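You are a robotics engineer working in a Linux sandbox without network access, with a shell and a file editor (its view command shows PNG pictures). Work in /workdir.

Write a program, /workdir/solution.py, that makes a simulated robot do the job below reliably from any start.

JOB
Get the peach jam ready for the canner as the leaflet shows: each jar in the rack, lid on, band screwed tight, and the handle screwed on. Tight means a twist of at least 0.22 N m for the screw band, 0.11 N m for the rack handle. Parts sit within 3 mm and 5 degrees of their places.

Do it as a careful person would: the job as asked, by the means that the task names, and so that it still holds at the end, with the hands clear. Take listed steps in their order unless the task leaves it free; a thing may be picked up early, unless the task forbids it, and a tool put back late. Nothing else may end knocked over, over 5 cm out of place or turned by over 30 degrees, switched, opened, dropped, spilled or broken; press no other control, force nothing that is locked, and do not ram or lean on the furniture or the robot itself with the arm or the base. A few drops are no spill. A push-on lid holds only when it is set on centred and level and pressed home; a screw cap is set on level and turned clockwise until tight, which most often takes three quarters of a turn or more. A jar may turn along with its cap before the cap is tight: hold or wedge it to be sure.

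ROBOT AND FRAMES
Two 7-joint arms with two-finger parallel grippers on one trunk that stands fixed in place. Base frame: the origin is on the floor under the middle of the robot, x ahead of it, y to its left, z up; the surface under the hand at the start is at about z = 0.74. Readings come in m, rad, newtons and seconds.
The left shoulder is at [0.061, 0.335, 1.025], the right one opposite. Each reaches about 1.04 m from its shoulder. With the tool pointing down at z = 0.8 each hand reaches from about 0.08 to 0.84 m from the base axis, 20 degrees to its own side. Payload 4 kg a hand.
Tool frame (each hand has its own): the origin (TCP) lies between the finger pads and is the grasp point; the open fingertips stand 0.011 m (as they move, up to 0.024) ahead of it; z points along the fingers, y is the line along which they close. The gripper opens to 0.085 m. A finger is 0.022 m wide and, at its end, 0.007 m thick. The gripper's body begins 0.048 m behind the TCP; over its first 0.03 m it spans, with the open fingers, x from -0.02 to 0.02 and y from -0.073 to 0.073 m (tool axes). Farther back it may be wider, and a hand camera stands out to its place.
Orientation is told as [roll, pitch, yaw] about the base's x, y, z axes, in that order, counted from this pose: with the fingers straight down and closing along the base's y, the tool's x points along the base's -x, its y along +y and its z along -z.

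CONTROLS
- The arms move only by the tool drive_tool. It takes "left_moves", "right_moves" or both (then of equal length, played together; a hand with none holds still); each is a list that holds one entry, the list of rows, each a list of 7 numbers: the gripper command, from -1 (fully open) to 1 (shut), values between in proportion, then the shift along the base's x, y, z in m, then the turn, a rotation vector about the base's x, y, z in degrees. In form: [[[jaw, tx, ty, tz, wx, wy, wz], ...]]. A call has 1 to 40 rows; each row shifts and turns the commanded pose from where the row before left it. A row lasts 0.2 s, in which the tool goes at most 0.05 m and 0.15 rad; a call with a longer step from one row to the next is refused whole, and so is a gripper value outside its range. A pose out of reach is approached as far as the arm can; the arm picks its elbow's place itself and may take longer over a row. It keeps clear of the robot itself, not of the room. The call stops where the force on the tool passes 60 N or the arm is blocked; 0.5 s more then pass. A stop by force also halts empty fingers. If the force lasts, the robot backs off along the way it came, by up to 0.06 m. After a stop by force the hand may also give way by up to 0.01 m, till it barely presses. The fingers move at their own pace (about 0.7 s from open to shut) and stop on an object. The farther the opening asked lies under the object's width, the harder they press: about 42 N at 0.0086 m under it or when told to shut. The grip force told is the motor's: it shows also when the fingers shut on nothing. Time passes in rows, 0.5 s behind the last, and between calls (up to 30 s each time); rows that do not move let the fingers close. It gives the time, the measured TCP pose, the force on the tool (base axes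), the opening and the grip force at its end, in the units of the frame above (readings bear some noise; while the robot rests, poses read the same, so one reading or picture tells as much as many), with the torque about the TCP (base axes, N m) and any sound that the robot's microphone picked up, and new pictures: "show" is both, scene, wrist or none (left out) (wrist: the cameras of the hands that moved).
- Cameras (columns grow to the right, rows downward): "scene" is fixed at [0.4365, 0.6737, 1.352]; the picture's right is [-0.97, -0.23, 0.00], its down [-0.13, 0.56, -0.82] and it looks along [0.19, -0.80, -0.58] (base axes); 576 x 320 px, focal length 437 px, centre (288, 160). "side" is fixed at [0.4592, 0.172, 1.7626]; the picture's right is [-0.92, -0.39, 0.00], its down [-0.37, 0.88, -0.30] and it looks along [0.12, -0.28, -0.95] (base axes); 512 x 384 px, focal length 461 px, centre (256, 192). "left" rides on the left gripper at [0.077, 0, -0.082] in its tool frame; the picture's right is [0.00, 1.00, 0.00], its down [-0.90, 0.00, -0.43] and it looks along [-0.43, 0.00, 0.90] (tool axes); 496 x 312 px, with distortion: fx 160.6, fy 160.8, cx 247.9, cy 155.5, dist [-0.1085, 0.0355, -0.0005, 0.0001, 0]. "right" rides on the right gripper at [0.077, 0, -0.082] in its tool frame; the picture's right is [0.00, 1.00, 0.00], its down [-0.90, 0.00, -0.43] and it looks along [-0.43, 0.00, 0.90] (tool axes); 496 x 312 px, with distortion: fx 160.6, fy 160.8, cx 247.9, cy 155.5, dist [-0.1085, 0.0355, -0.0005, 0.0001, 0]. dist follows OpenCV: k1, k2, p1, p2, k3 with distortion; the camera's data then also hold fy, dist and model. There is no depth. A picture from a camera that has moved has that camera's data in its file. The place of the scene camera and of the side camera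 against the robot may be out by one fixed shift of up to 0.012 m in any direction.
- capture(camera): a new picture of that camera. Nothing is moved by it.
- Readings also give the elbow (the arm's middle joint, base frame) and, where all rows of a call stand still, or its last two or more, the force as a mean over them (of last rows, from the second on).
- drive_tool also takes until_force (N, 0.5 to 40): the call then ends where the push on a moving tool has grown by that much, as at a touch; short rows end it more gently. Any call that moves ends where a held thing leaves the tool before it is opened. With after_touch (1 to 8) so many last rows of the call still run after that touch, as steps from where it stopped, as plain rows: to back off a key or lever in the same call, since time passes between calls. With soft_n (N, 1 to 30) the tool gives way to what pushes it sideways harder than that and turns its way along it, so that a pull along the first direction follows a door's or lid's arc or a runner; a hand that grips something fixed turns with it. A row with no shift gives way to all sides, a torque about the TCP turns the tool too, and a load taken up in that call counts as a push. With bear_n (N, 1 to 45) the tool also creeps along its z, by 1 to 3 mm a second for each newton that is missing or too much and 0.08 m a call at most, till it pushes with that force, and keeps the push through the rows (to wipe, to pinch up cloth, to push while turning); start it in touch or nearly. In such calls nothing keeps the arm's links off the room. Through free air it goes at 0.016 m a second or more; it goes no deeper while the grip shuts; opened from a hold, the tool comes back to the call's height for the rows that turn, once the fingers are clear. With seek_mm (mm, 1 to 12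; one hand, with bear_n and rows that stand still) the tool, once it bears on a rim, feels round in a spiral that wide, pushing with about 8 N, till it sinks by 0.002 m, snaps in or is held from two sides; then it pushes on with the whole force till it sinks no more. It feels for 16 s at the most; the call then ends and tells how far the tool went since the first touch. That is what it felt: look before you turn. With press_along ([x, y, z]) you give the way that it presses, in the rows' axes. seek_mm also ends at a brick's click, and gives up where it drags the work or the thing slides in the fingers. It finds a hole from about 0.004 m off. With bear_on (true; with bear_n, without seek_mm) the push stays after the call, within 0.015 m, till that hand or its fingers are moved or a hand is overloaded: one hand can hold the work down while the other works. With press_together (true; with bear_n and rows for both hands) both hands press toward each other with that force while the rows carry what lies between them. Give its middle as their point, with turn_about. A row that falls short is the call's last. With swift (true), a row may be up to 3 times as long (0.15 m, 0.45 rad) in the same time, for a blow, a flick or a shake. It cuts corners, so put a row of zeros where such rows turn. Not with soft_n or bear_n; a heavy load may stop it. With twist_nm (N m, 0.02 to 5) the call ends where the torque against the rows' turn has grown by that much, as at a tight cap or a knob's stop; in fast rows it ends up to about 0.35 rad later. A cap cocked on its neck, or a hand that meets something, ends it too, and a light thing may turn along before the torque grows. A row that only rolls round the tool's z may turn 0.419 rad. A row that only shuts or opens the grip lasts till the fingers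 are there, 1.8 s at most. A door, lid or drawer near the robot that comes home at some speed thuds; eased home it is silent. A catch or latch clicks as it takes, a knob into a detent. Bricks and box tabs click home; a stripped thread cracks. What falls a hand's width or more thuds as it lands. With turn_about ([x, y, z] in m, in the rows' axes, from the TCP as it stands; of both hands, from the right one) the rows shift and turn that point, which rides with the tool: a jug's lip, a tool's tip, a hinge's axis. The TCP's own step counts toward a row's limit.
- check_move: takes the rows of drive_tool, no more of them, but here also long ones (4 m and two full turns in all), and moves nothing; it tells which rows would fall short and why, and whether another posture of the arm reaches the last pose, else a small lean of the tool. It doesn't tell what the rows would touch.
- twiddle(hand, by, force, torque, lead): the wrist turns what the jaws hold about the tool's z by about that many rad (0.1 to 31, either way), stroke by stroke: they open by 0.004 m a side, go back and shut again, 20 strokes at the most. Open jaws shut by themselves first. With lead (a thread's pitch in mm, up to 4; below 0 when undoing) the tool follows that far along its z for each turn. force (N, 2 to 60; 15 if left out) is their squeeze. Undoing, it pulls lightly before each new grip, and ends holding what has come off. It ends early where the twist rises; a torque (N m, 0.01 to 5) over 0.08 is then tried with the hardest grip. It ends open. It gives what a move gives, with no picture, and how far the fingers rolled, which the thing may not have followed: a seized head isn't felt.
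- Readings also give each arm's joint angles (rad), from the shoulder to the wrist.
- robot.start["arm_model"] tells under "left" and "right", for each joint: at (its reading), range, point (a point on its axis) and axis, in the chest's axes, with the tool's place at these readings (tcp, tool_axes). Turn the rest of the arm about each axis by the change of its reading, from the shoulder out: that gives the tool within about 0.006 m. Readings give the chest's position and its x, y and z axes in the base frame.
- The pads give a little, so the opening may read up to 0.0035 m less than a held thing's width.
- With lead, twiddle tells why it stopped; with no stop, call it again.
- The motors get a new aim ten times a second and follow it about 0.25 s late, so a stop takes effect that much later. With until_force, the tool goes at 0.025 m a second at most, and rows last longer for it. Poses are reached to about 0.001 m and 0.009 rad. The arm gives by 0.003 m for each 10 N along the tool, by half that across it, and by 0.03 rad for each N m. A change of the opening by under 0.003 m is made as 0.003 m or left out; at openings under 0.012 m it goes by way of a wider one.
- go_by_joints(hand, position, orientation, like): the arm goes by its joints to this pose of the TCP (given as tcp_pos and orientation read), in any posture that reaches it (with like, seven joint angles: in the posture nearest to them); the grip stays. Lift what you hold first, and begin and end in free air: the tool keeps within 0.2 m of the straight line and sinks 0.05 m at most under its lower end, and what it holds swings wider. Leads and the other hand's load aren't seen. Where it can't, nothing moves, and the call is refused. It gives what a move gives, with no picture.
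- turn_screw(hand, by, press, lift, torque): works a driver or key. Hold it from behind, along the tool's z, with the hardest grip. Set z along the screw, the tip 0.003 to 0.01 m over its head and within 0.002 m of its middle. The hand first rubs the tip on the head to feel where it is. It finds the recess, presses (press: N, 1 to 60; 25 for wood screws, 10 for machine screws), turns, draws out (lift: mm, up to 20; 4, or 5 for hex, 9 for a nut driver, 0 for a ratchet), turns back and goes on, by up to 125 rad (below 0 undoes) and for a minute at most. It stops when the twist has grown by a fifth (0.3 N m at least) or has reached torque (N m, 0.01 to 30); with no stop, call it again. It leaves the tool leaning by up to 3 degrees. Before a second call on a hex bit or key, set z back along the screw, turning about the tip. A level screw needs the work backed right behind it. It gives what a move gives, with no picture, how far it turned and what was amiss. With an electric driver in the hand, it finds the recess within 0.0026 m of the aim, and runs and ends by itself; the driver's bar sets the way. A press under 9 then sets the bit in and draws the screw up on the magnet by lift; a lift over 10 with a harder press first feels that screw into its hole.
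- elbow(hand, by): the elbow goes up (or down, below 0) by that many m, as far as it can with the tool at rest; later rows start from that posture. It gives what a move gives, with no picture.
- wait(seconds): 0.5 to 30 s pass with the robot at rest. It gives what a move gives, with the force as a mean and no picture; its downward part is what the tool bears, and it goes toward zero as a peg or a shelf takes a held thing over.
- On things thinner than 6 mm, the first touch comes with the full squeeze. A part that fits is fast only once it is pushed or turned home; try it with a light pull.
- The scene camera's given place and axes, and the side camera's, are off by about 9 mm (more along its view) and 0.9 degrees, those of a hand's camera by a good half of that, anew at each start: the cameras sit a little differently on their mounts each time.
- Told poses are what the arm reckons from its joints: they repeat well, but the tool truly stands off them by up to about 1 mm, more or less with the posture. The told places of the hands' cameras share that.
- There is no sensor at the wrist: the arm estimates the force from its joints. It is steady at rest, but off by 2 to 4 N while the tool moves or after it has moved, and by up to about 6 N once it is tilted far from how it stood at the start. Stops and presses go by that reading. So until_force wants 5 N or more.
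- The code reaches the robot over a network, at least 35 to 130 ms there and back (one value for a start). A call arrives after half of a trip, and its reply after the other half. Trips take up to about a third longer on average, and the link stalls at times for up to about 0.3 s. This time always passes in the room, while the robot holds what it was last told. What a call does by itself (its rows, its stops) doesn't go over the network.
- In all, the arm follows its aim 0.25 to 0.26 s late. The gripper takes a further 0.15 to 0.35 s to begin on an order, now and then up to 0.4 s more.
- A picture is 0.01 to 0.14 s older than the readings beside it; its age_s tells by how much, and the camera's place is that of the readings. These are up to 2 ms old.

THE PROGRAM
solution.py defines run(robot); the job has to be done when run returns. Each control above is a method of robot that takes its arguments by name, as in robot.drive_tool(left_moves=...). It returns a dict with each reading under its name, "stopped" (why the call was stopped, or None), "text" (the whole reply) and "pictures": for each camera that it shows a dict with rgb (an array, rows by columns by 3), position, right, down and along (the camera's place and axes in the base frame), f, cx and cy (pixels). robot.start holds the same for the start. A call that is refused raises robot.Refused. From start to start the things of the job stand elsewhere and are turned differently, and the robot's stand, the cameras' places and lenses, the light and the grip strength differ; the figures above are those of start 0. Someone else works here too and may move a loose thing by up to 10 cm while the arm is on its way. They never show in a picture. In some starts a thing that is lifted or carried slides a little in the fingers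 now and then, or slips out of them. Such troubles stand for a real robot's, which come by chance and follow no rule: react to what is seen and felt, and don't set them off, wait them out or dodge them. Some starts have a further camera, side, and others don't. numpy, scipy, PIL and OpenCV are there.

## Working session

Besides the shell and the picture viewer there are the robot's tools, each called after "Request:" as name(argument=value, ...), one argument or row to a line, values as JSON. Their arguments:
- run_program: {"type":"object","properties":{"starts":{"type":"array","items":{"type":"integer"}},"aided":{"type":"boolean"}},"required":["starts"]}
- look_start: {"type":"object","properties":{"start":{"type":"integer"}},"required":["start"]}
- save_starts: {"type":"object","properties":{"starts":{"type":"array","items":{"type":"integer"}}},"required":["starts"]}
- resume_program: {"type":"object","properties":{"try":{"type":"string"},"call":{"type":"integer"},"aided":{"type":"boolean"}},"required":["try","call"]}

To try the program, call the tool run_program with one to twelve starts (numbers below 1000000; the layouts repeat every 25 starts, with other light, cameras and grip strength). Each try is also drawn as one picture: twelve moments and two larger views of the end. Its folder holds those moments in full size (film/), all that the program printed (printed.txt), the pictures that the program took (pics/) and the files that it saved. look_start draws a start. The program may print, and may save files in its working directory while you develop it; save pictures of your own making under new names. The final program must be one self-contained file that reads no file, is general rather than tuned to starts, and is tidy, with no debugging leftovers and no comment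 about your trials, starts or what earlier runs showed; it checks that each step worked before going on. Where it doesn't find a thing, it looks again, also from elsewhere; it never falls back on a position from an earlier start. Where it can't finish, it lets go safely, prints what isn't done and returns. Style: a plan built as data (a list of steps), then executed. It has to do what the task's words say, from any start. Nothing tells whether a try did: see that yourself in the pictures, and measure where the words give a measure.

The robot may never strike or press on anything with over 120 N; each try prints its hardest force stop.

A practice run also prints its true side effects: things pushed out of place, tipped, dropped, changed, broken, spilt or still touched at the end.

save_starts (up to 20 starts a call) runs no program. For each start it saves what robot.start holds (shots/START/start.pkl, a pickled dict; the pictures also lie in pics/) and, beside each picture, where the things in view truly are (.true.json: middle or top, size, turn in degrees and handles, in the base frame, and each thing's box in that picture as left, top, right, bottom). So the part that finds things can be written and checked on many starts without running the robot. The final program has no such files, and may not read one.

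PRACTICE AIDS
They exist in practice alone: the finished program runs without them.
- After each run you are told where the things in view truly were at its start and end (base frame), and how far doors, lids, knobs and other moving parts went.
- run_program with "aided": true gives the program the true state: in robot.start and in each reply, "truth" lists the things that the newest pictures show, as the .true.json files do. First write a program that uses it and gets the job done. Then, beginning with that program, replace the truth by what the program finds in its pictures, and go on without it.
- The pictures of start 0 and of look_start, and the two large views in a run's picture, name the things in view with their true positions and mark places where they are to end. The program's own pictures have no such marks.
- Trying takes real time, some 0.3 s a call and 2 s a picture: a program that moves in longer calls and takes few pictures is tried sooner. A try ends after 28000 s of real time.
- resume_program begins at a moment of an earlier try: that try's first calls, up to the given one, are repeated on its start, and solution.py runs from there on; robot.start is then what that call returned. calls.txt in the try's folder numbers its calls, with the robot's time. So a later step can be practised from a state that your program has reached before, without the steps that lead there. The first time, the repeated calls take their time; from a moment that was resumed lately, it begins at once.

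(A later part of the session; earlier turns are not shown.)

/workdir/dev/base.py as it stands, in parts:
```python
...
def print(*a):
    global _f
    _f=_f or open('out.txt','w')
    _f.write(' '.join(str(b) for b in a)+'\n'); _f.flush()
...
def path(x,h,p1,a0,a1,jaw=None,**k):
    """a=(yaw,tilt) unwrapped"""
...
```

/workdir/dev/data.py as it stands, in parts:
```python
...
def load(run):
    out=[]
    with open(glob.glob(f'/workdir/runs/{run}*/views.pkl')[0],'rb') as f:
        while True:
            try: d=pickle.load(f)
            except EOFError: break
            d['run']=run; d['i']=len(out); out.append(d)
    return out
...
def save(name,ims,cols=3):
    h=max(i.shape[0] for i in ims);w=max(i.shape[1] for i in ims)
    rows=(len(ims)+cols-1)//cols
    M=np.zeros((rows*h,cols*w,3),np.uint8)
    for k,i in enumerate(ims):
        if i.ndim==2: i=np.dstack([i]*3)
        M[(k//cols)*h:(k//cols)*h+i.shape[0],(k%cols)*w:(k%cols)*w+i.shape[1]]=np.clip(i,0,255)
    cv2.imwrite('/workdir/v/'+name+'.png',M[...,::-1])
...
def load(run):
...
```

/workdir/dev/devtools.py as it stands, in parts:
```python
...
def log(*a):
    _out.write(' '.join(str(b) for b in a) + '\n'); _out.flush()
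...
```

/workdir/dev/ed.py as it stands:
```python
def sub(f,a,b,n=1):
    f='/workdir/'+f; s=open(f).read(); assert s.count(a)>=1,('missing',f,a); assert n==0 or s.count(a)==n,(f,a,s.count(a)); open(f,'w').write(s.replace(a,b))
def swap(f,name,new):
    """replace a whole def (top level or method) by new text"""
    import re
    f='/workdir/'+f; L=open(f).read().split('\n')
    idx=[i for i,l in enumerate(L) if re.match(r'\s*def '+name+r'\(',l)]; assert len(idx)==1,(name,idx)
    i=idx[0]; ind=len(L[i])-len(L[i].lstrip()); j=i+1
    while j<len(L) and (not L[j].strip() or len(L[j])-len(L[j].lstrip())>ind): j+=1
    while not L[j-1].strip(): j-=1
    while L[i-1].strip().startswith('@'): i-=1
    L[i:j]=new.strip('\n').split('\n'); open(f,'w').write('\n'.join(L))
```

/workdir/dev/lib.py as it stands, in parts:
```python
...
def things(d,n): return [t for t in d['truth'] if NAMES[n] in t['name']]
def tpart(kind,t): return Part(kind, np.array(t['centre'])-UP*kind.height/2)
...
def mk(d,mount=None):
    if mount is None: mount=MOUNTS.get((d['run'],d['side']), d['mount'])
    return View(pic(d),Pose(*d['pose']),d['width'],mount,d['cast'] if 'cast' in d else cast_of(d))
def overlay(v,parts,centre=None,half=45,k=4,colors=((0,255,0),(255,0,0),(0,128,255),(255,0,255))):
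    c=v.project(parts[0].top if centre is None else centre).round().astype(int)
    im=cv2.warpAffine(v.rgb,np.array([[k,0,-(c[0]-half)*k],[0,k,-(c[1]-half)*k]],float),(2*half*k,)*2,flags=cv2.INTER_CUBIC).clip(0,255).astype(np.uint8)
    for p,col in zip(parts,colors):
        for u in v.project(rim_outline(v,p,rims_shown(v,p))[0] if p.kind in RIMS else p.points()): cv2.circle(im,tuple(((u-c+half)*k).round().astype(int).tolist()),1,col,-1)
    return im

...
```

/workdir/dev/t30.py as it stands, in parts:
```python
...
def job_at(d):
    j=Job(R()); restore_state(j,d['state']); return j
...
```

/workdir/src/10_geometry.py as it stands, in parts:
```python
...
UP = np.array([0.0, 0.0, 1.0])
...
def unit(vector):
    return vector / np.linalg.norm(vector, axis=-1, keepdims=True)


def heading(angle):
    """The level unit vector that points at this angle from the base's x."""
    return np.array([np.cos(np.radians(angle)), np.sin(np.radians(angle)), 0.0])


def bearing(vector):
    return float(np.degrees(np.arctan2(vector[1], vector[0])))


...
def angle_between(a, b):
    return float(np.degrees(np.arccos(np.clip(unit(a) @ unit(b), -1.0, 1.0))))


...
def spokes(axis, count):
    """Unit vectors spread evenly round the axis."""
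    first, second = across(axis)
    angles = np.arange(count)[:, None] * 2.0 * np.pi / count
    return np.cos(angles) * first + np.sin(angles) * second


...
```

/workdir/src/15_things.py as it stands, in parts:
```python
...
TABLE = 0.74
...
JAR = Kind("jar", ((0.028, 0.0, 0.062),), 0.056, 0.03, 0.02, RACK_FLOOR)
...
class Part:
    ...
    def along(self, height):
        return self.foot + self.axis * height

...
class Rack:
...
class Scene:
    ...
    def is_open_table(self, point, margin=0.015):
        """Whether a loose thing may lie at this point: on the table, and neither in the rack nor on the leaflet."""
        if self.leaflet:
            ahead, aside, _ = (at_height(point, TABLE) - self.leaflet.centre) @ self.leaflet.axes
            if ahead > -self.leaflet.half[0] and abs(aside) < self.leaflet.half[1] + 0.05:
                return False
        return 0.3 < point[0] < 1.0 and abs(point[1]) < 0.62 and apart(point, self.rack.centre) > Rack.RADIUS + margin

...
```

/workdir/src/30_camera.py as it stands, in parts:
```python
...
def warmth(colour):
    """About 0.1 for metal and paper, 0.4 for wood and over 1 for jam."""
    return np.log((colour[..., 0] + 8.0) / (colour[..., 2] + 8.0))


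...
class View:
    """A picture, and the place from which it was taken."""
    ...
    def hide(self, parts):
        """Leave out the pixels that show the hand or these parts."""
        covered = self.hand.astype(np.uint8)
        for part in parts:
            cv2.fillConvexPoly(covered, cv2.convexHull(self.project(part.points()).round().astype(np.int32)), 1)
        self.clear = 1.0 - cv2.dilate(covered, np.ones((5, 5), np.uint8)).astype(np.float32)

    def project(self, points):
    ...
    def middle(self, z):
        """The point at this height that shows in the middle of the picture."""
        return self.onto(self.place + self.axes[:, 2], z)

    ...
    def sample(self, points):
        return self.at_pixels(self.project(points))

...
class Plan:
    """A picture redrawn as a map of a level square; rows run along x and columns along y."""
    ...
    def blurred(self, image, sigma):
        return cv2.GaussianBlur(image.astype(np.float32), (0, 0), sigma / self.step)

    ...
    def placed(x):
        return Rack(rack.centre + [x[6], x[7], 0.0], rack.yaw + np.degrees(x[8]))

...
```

```bash
cd /workdir && cat dev/data.py dev/lib.py | head -70; cd dev; python3 - <<'EOF'
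from data import *
D=load('035_start162')
for d in D[48:62]:
    T=[t for t in d['truth'] if 'jar' in t['name'] and 'tray' not in t['name'] and t['tilt']>5]
    print(d['i'],d['tag'][:30],d['side'],T)
EOF
```

```text
import pickle, glob, numpy as np, cv2, os
np.set_printoptions(precision=4, suppress=True, linewidth=200)
def load(run):
    out=[]
    with open(glob.glob(f'/workdir/runs/{run}*/views.pkl')[0],'rb') as f:
        while True:
            try: d=pickle.load(f)
            except EOFError: break
            d['run']=run; d['i']=len(out); out.append(d)
    return out
def pic(d): return {**d['pic'],'rgb':cv2.imdecode(d['pic']['rgb'],1)}
def save(name,ims,cols=3):
    h=max(i.shape[0] for i in ims);w=max(i.shape[1] for i in ims)
    rows=(len(ims)+cols-1)//cols
    M=np.zeros((rows*h,cols*w,3),np.uint8)
    for k,i in enumerate(ims):
        if i.ndim==2: i=np.dstack([i]*3)
        M[(k//cols)*h:(k//cols)*h+i.shape[0],(k%cols)*w:(k%cols)*w+i.shape[1]]=np.clip(i,0,255)
    cv2.imwrite('/workdir/v/'+name+'.png',M[...,::-1])
RUNS=['022_start10','023_start1/','023_start2/','023_start7','023_start13','023_start20','023_start22']
RUNS=[r.rstrip('/') for r in RUNS]
def load(run):
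    out=[]
    with open(f'/workdir/runs/{run}/views.pkl','rb') as f:
        while True:
            try: d=pickle.load(f)
            except EOFError: break
            d['run']=run; d['i']=len(out); out.append(d)
    return out
import glob, time
from data import *
for _f in sorted(glob.glob('/workdir/src/[1-3]*.py')): exec(compile(open(_f).read(), _f, 'exec'))
def log(*a): print(*a)
KINDS={k.name:k for k in (JAR,LID,BAND,HANDLE)}
NAMES = {'jar': 'jam jar', 'lid': 'flat canning lid', 'band': 'screw band','handle':'rack handle','rack':'canning rack','board':'board'}
def things(d,n): return [t for t in d['truth'] if NAMES[n] in t['name']]
def tpart(kind,t): return Part(kind, np.array(t['centre'])-UP*kind.height/2)
try: MOUNTS=pickle.load(open('/workdir/dev/mounts.pkl','rb'))
except Exception: MOUNTS={}
def held(d): return d['load'] and Part(KINDS[d['load'][0]],d['load'][1].copy(),d['load'][2].copy())
def mk(d,mount=None):
    if mount is None: mount=MOUNTS.get((d['run'],d['side']), d['mount'])
    return View(pic(d),Pose(*d['pose']),d['width'],mount,d['cast'] if 'cast' in d else cast_of(d))
def overlay(v,parts,centre=None,half=45,k=4,colors=((0,255,0),(255,0,0),(0,128,255),(255,0,255))):
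    c=v.project(parts[0].top if centre is None else centre).round().astype(int)
    im=cv2.warpAffine(v.rgb,np.array([[k,0,-(c[0]-half)*k],[0,k,-(c[1]-half)*k]],float),(2*half*k,)*2,flags=cv2.INTER_CUBIC).clip(0,255).astype(np.uint8)
    for p,col in zip(parts,colors):
        for u in v.project(rim_outline(v,p,rims_shown(v,p))[0] if p.kind in RIMS else p.points()): cv2.circle(im,tuple(((u-c+half)*k).round().astype(int).tolist()),1,col,-1)
    return im

_CAST={}
def cast_of(d):
    k=(d['run'],d['side'])
    if k not in _CAST:
        C=[x for x in load(d['run']) if x['side']==d['side'] and 'calibrate' in x['tag'] and things(x,'rack')][-5:]
        _CAST[k]=colour_cast([mk({**x,'cast':0.0},x['mount']) for x in C],Rack(at_height(np.array(things(C[-1],'rack')[0]['centre']),RACK_FLOOR),0)) if C else 0.0
    return _CAST[k]
48 pick<fill<g<carry_out left []
49 look_from<overview<find_rack<r left [{'name': 'little peach jam jar', 'centre': [0.688, 0.281, 0.776], 'size': [0.056, 0.056, 0.062], 'yaw': -56.0, 'tilt': 81, 'foot_top_z': [0.732, 0.82]}]
50 look_from<review<g<recover right [{'name': 'little peach jam jar', 'centre': [0.688, 0.281, 0.776], 'size': [0.056, 0.056, 0.062], 'yaw': -56.0, 'tilt': 81, 'foot_top_z': [0.732, 0.82]}]
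51 look_from<review<g<recover right [{'name': 'little peach jam jar', 'centre': [0.688, 0.281, 0.776], 'size': [0.056, 0.056, 0.062], 'yaw': -56.0, 'tilt': 81, 'foot_top_z': [0.732, 0.82]}]
52 look_from<overview<survey<g right [{'name': 'little peach jam jar', 'centre': [0.688, 0.281, 0.776], 'size': [0.056, 0.056, 0.062], 'yaw': -56.0, 'tilt': 81, 'foot_top_z': [0.732, 0.82]}]
53 look_from<overview<survey<g right [{'name': 'little peach jam jar', 'centre': [0.688, 0.281, 0.776], 'size': [0.056, 0.056, 0.062], 'yaw': -56.0, 'tilt': 81, 'foot_top_z': [0.732, 0.82]}]
54 look_from<overview<survey<g left [{'name': 'little peach jam jar', 'centre': [0.688, 0.281, 0.776], 'size': [0.056, 0.056, 0.062], 'yaw': -56.0, 'tilt': 81, 'foot_top_z': [0.732, 0.82]}]
55 look_from<overview<survey<g left [{'name': 'little peach jam jar', 'centre': [0.688, 0.281, 0.776], 'size': [0.056, 0.056, 0.062], 'yaw': -56.0, 'tilt': 81, 'foot_top_z': [0.732, 0.82]}]
56 look_from<overview<find_board< right [{'name': 'little peach jam jar', 'centre': [0.688, 0.281, 0.776], 'size': [0.056, 0.056, 0.062], 'yaw': -56.0, 'tilt': 81, 'foot_top_z': [0.732, 0.82]}]
57 look_from<overview<survey<g right [{'name': 'little peach jam jar', 'centre': [0.688, 0.281, 0.776], 'size': [0.056, 0.056, 0.062], 'yaw': -56.0, 'tilt': 81, 'foot_top_z': [0.732, 0.82]}]
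58 look_from<overview<survey<g left [{'name': 'little peach jam jar', 'centre': [0.688, 0.281, 0.776], 'size': [0.056, 0.056, 0.062], 'yaw': -56.0, 'tilt': 81, 'foot_top_z': [0.732, 0.82]}]
59 look_from<overview<survey<g left [{'name': 'little peach jam jar', 'centre': [0.688, 0.281, 0.776], 'size': [0.056, 0.056, 0.062], 'yaw': -56.0, 'tilt': 81, 'foot_top_z': [0.732, 0.82]}]
60 look_from<overview<survey<g right [{'name': 'little peach jam jar', 'centre': [0.688, 0.281, 0.776], 'size': [0.056, 0.056, 0.062], 'yaw': -56.0, 'tilt': 81, 'foot_top_z': [0.732, 0.82]}]
61 look_from<overview<survey<g right [{'name': 'little peach jam jar', 'centre': [0.688, 0.281, 0.776], 'size': [0.056, 0.056, 0.062], 'yaw': -56.0, 'tilt': 81, 'foot_top_z': [0.732, 0.82]}]
```

```bash
cd /workdir/dev; python3 - <<'EOF'
from lib import *
D=load('035_start162')
c=np.array([0.688,0.281,0.776]); ims=[]
for d in D[49:]:
    v=mk(d); u=v.project(c); dist=np.linalg.norm(v.place-c)
    if dist<0.38 and 40<u[0]<456 and 30<u[1]<230 and len(ims)<12 and d['side']=='left':
        im=overlay(v,[],centre=c,half=30,k=5); cv2.putText(im,f"#{d['i']} {dist:.2f} {angle_between(v.place-c,UP):.0f}",(4,14),0,0.5,(0,255,0),1); ims.append(im)
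save('a',ims,4)
EOF
```

```text
(no output)
```

View /workdir/v/a.png

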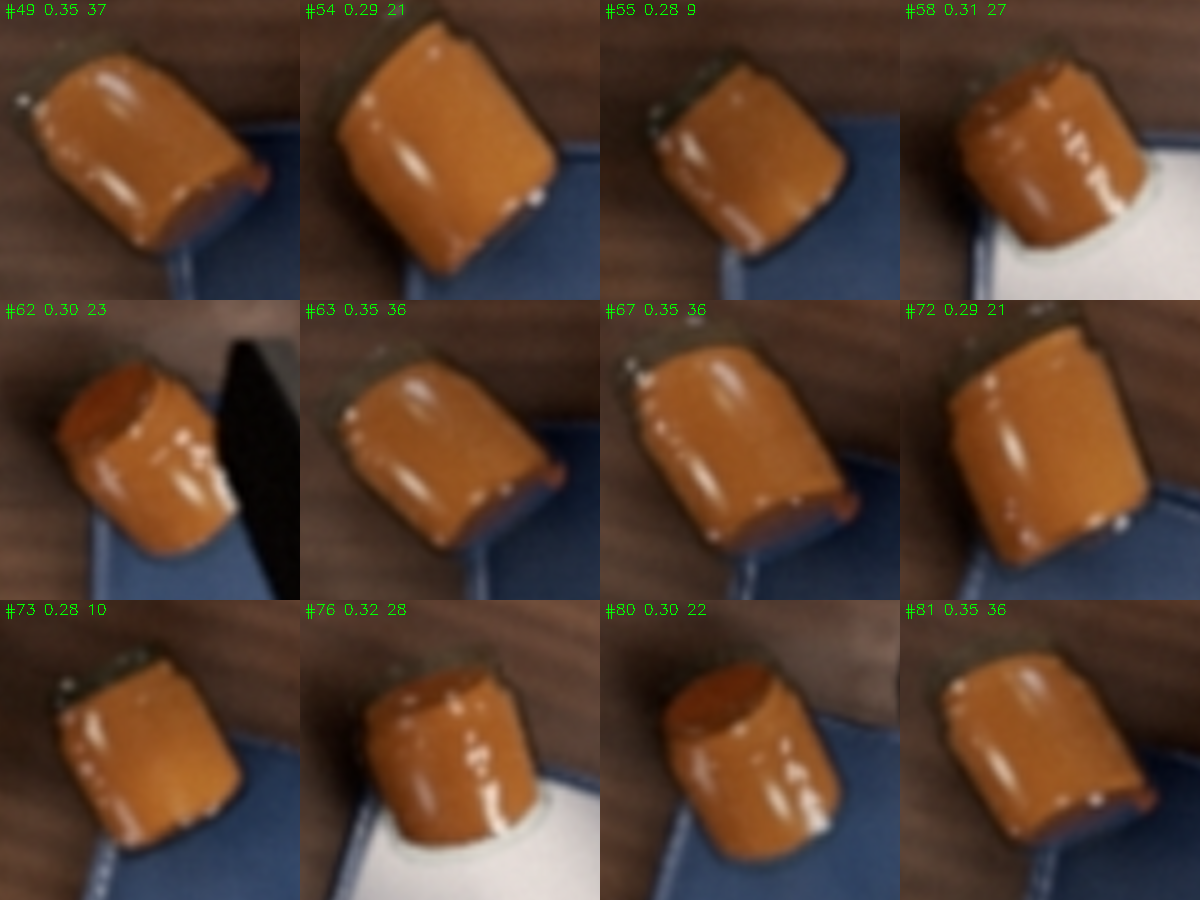

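```bash
cd /workdir && cat dev/devtools.py dev/resume.py; grep -n "" runs/035_start162/calls.txt | sed -n 170,174p | cut -c1-150; grep -h "confirm_band" runs/035_start1*/out.txt | cut -c1-110
```

```text
# ---- development only ----
import pickle, sys, time, traceback, base64
np.set_printoptions(precision=4, suppress=True, linewidth=200)
_out = open('out.txt', 'w')
def log(*a):
    _out.write(' '.join(str(b) for b in a) + '\n'); _out.flush()
def mm(v): return '[' + ' '.join('%.1f' % (x * 1e3) for x in np.atleast_1d(v)) + ']'
def show(arm, tag=''):
    p = arm.pose; L = arm.link.readings
    log(tag, arm.side, 't', L['time_s'], p.point, p.angles.round(1), 'F', arm.read('wrist_force'), 'T', arm.read('torque'), 'w', arm.width, L[arm.side + '_finger_force'], 'j', arm.read('joint angles').round(1))
KINDS = {k.name: k for k in (JAR, LID, BAND, HANDLE, STUD)}
NAMES = {'jar': 'jam jar', 'lid': 'flat canning lid', 'band': 'screw band', 'handle': 'rack handle', 'rack': 'canning rack', 'stud': 'canning rack'}
pk = lambda p: None if p is None else (p.kind.name, p.foot.copy(), p.axis.copy())
unpk = lambda p: None if p is None else Part(KINDS[p[0]], np.array(p[1]), np.array(p[2]))
def dump_state(job):
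    s = job.scene; f = lambda o: None if o is None else tuple(vars(o).values())
    return dict(rack=f(s.rack), board=f(s.board), leaflet=f(s.leaflet), loose=[pk(p) for p in s.loose], stacks=[[pk(p) for p in t] for t in s.stacks], mounted=[pk(p) for p in s.mounted],
                arms=[(a.opening, a.mount, a.cast) for a in (job.left, job.right)])
def restore_state(job, d):
    s = job.scene; f = lambda c, o: None if o is None else c(*o)
    s.rack, s.board, s.leaflet = f(Rack, d['rack']), f(Board, d['board']), f(Box, d['leaflet'])
    s.loose = [unpk(p) for p in d['loose']]; s.stacks = [[unpk(p) for p in t] for t in d['stacks']]; s.mounted = [unpk(p) for p in d['mounted']]
    for a, (o, m, *c) in zip((job.left, job.right), d['arms']): a.opening, a.mount, a.cast = o, m, (c or [0.0])[0]
    job.surveyed = s.board is not None
    for a in (job.left, job.right): a.winding = a.sign * (MIDDLE_YAW - np.degrees(a.read('joint angles')[6]))
"""resume.py RUN STEP [STOP_AT] : appends the saved state to solution.py and prints the call to resume at"""
import sys, pickle, base64
run, number = sys.argv[1], int(sys.argv[2])
with open(f'/workdir/runs/{run}/states.pkl','rb') as f:
    while True:
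        s=pickle.load(f)
        if s[1]==number: break
open('/workdir/solution.py','a').write('\nRESUME = %r\nSTOP_AT = %s\n'%(base64.b64encode(pickle.dumps(s)), sys.argv[3] if len(sys.argv)>3 else None))
print('call',s[0])
170:170 282.4 s drive_tool
171:171 283.2 s drive_tool
172:172 284.8 s drive_tool
173:173 285.6 s drive_tool
174:174 286.8 s drive_tool
     measure confirm_band #123 band 0.77 shift [-0.7 0.9 0.0] err [0.7 0.6 -0.0] lean 0/0
     measure confirm_band #124 band 0.80 shift [0.5 0.6 0.0] err [-0.2 0.4 -0.0] lean 0/0
     measure confirm_band #125 band 0.66 shift [0.5 1.1 0.0] err [-0.3 -0.2 -0.0] lean 0/0
     measure confirm_band #126 band 0.73 shift [-0.3 2.8 0.0] err [-0.4 0.1 -0.0] lean 0/0
     measure confirm_band #108 band 0.88 shift [-1.5 0.1 0.0] err [-0.5 -0.2 -0.0] lean 0/0
     measure confirm_band #109 band 0.92 shift [-0.2 -0.9 0.0] err [-0.0 -0.3 -0.0] lean 0/0
     measure confirm_band #110 band 0.86 shift [1.2 0.1 0.0] err [1.1 0.4 -0.0] lean 0/0
     measure confirm_band #111 band 0.77 shift [0.6 2.3 0.0] err [1.1 0.0 -0.0] lean 0/0
     measure confirm_band #114 band 0.69 shift [-0.3 -0.1 0.0] err [-0.5 1.0 -0.0] lean 0/0
     measure confirm_band #115 band 0.67 shift [0.2 -0.3 0.0] err [0.5 -0.3 -0.0] lean 0/0
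     measure confirm_band #116 band 0.72 shift [1.5 -0.1 0.0] err [0.5 -0.6 -0.0] lean 0/0
     measure confirm_band #117 band 0.73 shift [0.9 -0.3 0.0] err [0.1 -0.7 -0.0] lean 0/0
     measure confirm_band #117 band 0.83 shift [-0.8 0.6 0.0] err [-0.4 0.7 -0.0] lean 0/0
     measure confirm_band #118 band 0.86 shift [0.9 0.7 0.0] err [0.5 0.2 -0.0] lean 0/0
     measure confirm_band #119 band 0.85 shift [-0.3 0.1 0.0] err [-0.8 -0.1 -0.0] lean 0/0
     measure confirm_band #120 band 0.76 shift [0.7 1.0 0.0] err [0.3 -0.2 -0.0] lean 0/0
     measure confirm_band #110 band 0.87 shift [-1.5 1.5 0.0] err [-0.3 0.3 -0.0] lean 0/0
     measure confirm_band #111 band 0.85 shift [0.7 -0.9 0.0] err [-1.3 -0.7 -0.0] lean 0/0
     measure confirm_band #112 band 0.73 shift [-1.7 0.5 0.0] err [0.4 0.4 -0.0] lean 0/0
     measure confirm_band #113 band 0.90 shift [-1.8 1.7 0.0] err [0.2 0.2 -0.0] lean 0/0
```

```bash
cd /workdir && cat > src/34_toppled.py <<'EOF'


# ---------------------------------------------------------------------------
# Seeing a jar that has toppled
# ---------------------------------------------------------------------------

JAM_CIRCLES = ((0.0244, 0.005), (0.0244, 0.046), (0.0215, 0.0535))    # radius, height over the jar's foot
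JAR_MIDDLE = 0.03
COMPASS = spokes(UP, 36)[:, :2]


def is_jam(colours):
    return (warmth(colours) > 0.85) & (colours.mean(axis=-1) > 20.0)


def see_jam(view, scene):
    """Places on the table where a jar's worth of jam shows."""
    plan = Plan(view, view.middle(TABLE + JAR_MIDDLE), 0.32, 0.003)
    peaks = plan.peaks(plan.blurred(is_jam(plan.rgb) & plan.clear, 0.012), 0.7, 0.03)
    return [place for place, _ in peaks if scene.is_open_table(place, margin=-Rack.RADIUS)]


def jam_extents(view, place):
    """How far the jam round a place reaches in each direction of the picture; nan where its edge is hidden."""
    jam = cv2.morphologyEx((is_jam(view.rgb) * view.clear).astype(np.uint8), cv2.MORPH_OPEN, np.ones((3, 3), np.uint8))
    labels = cv2.connectedComponents(jam)[1].astype(np.float32)
    near = view.project(place + 0.012 * spokes(UP, 12))[None].astype(np.float32)
    label = np.median(cv2.remap(labels, near, None, cv2.INTER_NEAREST))
    pixels = np.argwhere(labels == label)
    if label == 0 or len(pixels) < 100:
        return np.full(len(COMPASS), np.nan)
    reaches = pixels[:, ::-1] @ COMPASS.T
    free = cv2.erode(view.clear, np.ones((5, 5), np.uint8), borderValue=0.0)[tuple(pixels[reaches.argmax(axis=0)].T)]
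    return np.where(free > 0.0, reaches.max(axis=0), np.nan)


def fit_toppled(views, place):
    """The jar near a place, however it lies, from the outlines of its jam in several views; or None."""
    def jar_at(x):
        axis = np.sin(np.radians(x[4])) * heading(x[3]) + np.cos(np.radians(x[4])) * UP
        return Part(JAR, x[:3] - axis * JAR_MIDDLE, axis)

    def misses(x):
        jar = jar_at(x)
        points = np.vstack([jar.along(height) + radius * spokes(jar.axis, 48) for radius, height in JAM_CIRCLES])
        return np.concatenate([(view.project(points) @ COMPASS.T).max(axis=0) for view in views])[shown] - extents[shown]

    extents = np.concatenate([jam_extents(view, place) for view in views])
    shown = np.isfinite(extents)
    if shown.sum() < 1.5 * len(COMPASS):
        return None
    fits = [least_squares(misses, [*place, direction, lean], loss="cauchy", f_scale=0.7,
                          x_scale=[0.001, 0.001, 0.001, 3.0, 3.0], ftol=1e-4)
            for direction, lean in product(range(0, 360, 45), (35.0, 85.0))]
    best = min(fits, key=lambda fit: fit.cost + 1e6 * (jar_at(fit.x).lean > 110.0))
    return jar_at(best.x) if np.median(np.abs(best.fun)) < 1.0 else None
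EOF
cd dev; cat > t40.py <<'EOF'
from t30 import *
D=load('035_start162')
S=[d for d in D[52:66]]
j=job_at(S[-1]); views=[mk(d) for d in S]
for v in views: v.hide(j.scene.placed())
spots=[s for v in views for s in see_jam(v,j.scene)]
print(np.array(spots))
t=time.time(); jar=fit_toppled(views,spots[0]); print(time.time()-t, jar.along(0.031), bearing(jar.axis), jar.lean)
ims=[]
for v in views:
    e=jam_extents(v,spots[0])
    if np.isfinite(e).any():
        c=v.project(jar.along(0.031)).round().astype(int); k=5; half=30
        im=overlay(v,[],centre=jar.along(0.031),half=half,k=k)
        for r,h in JAM_CIRCLES:
            for u in v.project(jar.along(h)+r*spokes(jar.axis,48)): cv2.circle(im,tuple(((u-c+half)*k).round().astype(int).tolist()),1,(0,255,0),-1)
        m=cv2.warpAffine(is_jam(v.rgb).astype(np.uint8)*255,np.array([[k,0,-(c[0]-half)*k],[0,k,-(c[1]-half)*k]],float),(2*half*k,)*2,flags=cv2.INTER_NEAREST)
        ims+=[im,m]
save('a',ims,4)
EOF
python3 t40.py
```

```text
[[0.6942 0.2807 0.77  ]
 [0.6102 0.5027 0.77  ]
 [0.7974 0.3638 0.77  ]
 [0.8784 0.4388 0.77  ]
 [0.6894 0.2798 0.77  ]
 [0.6294 0.4988 0.77  ]
 [0.9204 0.3368 0.77  ]
 [0.831  0.4292 0.77  ]
 [0.786  0.4022 0.77  ]
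 [0.819  0.3482 0.77  ]
 [0.69   0.2882 0.77  ]
 [0.681  0.2776 0.77  ]
 [0.892  0.4341 0.77  ]
 [0.799  0.3591 0.77  ]
 [0.694  0.2871 0.77  ]
 [0.8157 0.369  0.77  ]
 [0.8007 0.309  0.77  ]
 [0.6897 0.282  0.77  ]]
1.6696982383728027 [0.6901 0.2851 0.7755] 38.48792068392294 75.0616373332494
```

View /workdir/v/a.png

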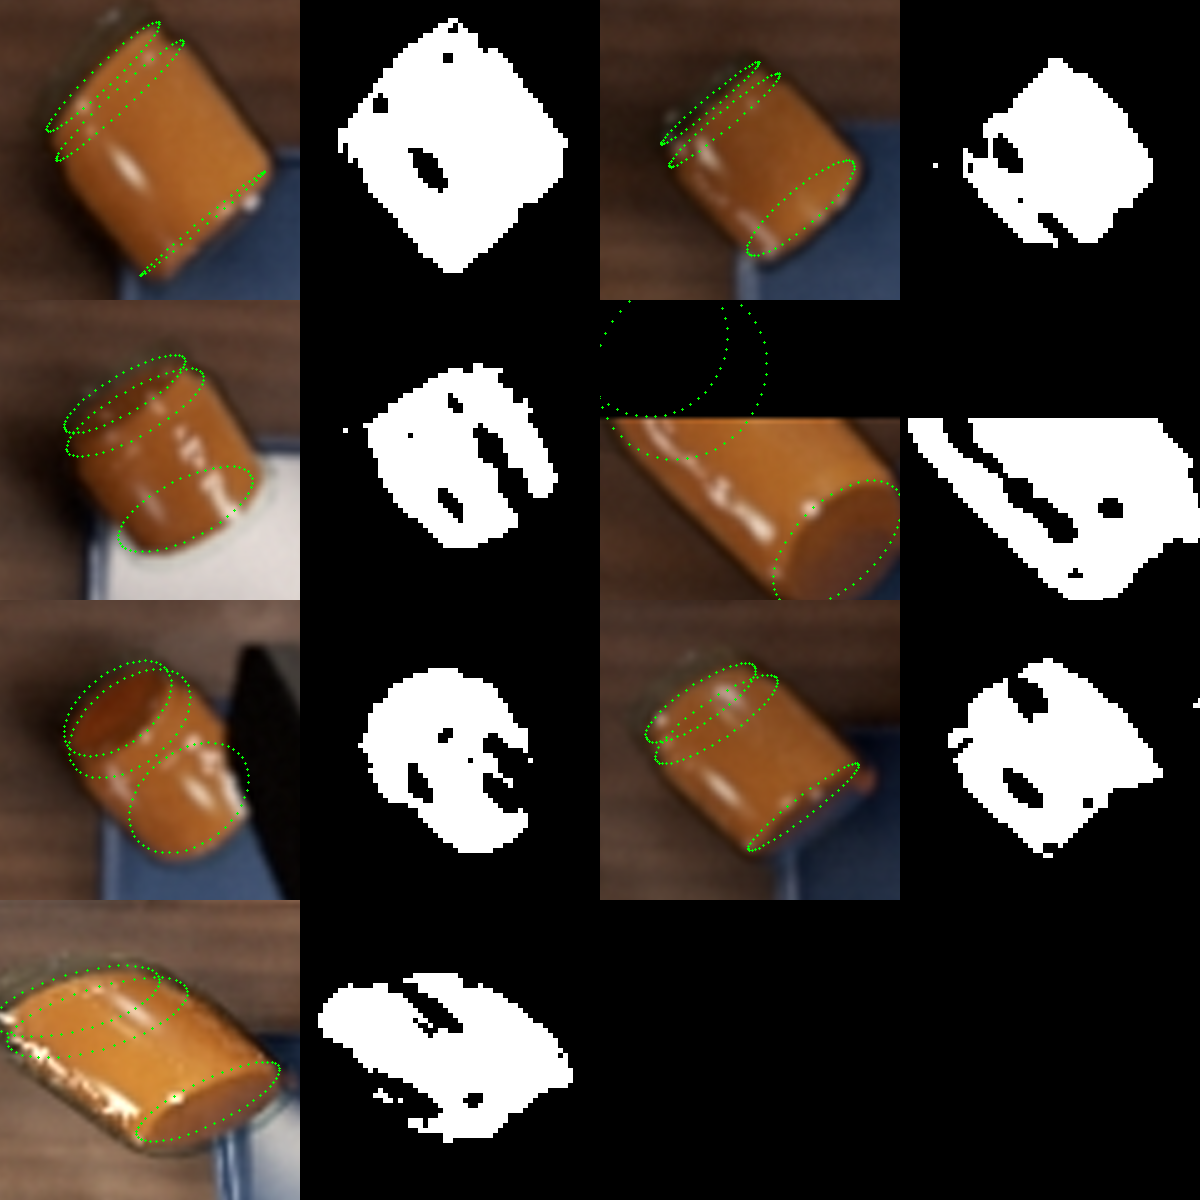

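```bash
cd /workdir/dev; cat > t41.py <<'EOF'
from t30 import *
D=load('035_start162'); ims=[]
for d in (D[55],D[58]):
    v=mk(d); w=warmth(v.rgb)
    ims+= [v.rgb, cv2.applyColorMap((np.clip(w/2.0,0,1)*255).astype(np.uint8),cv2.COLORMAP_JET)[...,::-1]]
save('a',ims,2)
# colour statistics of jam (upright jars' sides), and wood, over runs
for run in sorted(os.listdir('/workdir/runs')):
    if run[:3] not in ('034','035'): continue
    D=[d for d in load(run) if d['tag'].startswith('look_from<overview<survey') and d['side']=='left'][:2]
    J=[];W=[]
    for d in D:
        v=mk(d)
        for t in things(d,'jar'):
            if 'tray' in t['name']: continue
            c,cl=v.sample(np.array([np.array(t['centre'])+r*spokes(unit(v.place-t['centre']),32) for r in (0.01,0.016,0.02)])); J.append(c[cl])
        p=Plan(v,np.array([0.6,0.2,TABLE]),0.25,0.004); W.append(p.rgb[p.clear])
    J=np.vstack(J);W=np.vstack(W); W=W[(warmth(W)>0.3)]
    g=lambda c: np.log((c[:,0]+8)/(c[:,1]+8))
    print(run,'jam w',np.percentile(warmth(J),[10,25,50,90]).round(2),'r/g',np.percentile(g(J),[10,50,90]).round(2),'light',np.percentile(J.mean(axis=1),[5,50]).round(),' wood w',np.percentile(warmth(W),[25,50,75]).round(2))
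EOF
python3 t41.py
```

```text
034_start111 jam w [1.1  1.23 1.33 1.61] r/g [0.49 0.53 0.69] light [49. 87.]  wood w [0.44 0.51 0.61]
034_start131 jam w [1.1  1.24 1.37 1.5 ] r/g [0.5  0.57 0.63] light [45. 96.]  wood w [0.51 0.64 0.72]
034_start27 jam w [1.16 1.25 1.3  1.48] r/g [0.46 0.49 0.62] light [ 68. 126.]  wood w [0.46 0.56 0.65]
034_start32 jam w [0.96 1.13 1.29 1.46] r/g [0.48 0.58 0.62] light [ 46. 112.]  wood w [0.5  0.59 0.69]
034_start34 jam w [1.16 1.26 1.32 1.47] r/g [0.49 0.53 0.65] light [ 55. 130.]  wood w [0.48 0.54 0.63]
034_start35 jam w [1.1  1.18 1.21 1.46] r/g [0.4  0.53 0.63] light [ 72. 108.]  wood w [0.44 0.51 0.6 ]
034_start42 jam w [0.86 1.08 1.3  1.43] r/g [0.36 0.51 0.59] light [ 55. 122.]  wood w [0.47 0.58 0.66]
034_start45 jam w [1.08 1.16 1.24 1.35] r/g [0.43 0.46 0.58] light [ 64. 122.]  wood w [0.51 0.6  0.68]
034_start48 jam w [1.1  1.22 1.32 1.49] r/g [0.46 0.49 0.63] light [ 70. 129.]  wood w [0.45 0.54 0.62]
034_start75 jam w [0.77 1.   1.23 1.34] r/g [0.34 0.47 0.59] light [ 53. 130.]  wood w [0.47 0.58 0.66]
035_start153 jam w [1.2  1.32 1.4  1.52] r/g [0.53 0.55 0.63] light [ 63. 105.]  wood w [0.51 0.6  0.68]
035_start154 jam w [0.88 1.17 1.35 1.46] r/g [0.4  0.53 0.58] light [ 59. 122.]  wood w [0.46 0.55 0.65]
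035_start155 jam w [0.74 1.02 1.24 1.46] r/g [0.39 0.58 0.63] light [ 45. 105.]  wood w [0.54 0.63 0.74]
035_start158 jam w [1.21 1.37 1.47 1.67] r/g [0.57 0.62 0.73] light [57. 95.]  wood w [0.48 0.57 0.66]
035_start162 jam w [0.34 1.04 1.31 1.41] r/g [0.19 0.55 0.59] light [ 57. 118.]  wood w [0.52 0.6  0.68]
035_start164 jam w [1.2  1.3  1.35 1.49] r/g [0.48 0.52 0.61] light [66. 97.]  wood w [0.48 0.56 0.66]
```

View /workdir/v/a.png

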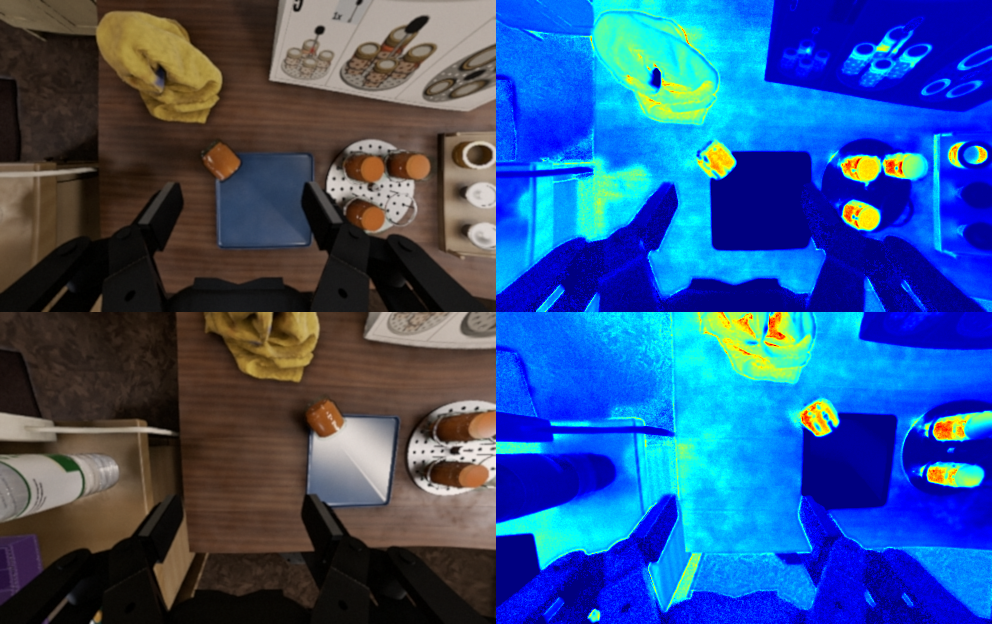

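```bash
cd /workdir && python3 - <<'EOF'
import sys
sys.path.insert(0,'dev')
from ed import sub, swap
swap('src/34_toppled.py','is_jam','''
def is_jam(colours):
    """Which of the colours are a deep orange, rather than brown or yellow."""
    return (warmth(colours) > 0.92) & (colours[..., 0] > 1.35 * colours[..., 1]) & (colours[..., 0] > 40.0)
''')
EOF
cd dev; cat > t42.py <<'EOF'
from t30 import *
data=[]
for run in sorted(os.listdir('/workdir/runs')):
    if run[:3] not in ('034','035'): continue
    for d in load(run):
        if int(d['step'].split()[0])>10 or d['load'] or int(d['step'].split()[0])<5: continue
        js=[tpart(JAR,t) for t in things(d,'jar') if 'tray' not in t['name'] and t['tilt']<2]
        v=None
        for p in js:
            v=v or mk(d)
            dist=np.linalg.norm(v.place-p.along(0.03))
            if dist>0.36 or dist<0.13: continue
            v.hide([q for q in js if q is not p]); e=jam_extents(v,p.along(0.03))
            if np.isfinite(e).sum()>30: data.append((View.__new__(View),p,e,dist)); data[-1][0].__dict__.update(lens=v.lens,place=v.place,axes=v.axes)
print(len(data), np.percentile([angle_between(v.place-p.foot,UP) for v,p,e,_ in data],[10,50,90]))
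def res(x):
    C=((x[0],x[1]),(x[2],x[3]),(x[4],x[5])); out=[]
    for v,p,e,dist in data:
        pts=np.vstack([p.along(h)+r*spokes(UP,48) for r,h in C]); m=(v.project(pts)@COMPASS.T).max(axis=0)-e-x[6]*1000
        m=m[np.isfinite(m)]; out.append(m)
    return np.concatenate(out)
x0=np.array([*np.ravel(JAM_CIRCLES),0.0]); print(np.percentile(res(x0),[5,25,50,75,95]))
r=least_squares(res,x0,loss='cauchy',f_scale=0.7,x_scale=0.001); print(r.x, np.percentile(r.fun,[5,25,50,75,95]))
EOF
python3 t42.py
```

```text
512 [10.0845 20.9159 36.4738]
[-3.0626 -0.5922  0.8435  3.0607  7.2359]
[ 0.0131 -0.0039  0.0239  0.0296  0.0231  0.0536  0.0004] [-2.6417 -0.8822 -0.0017  0.8756  2.5794]
```

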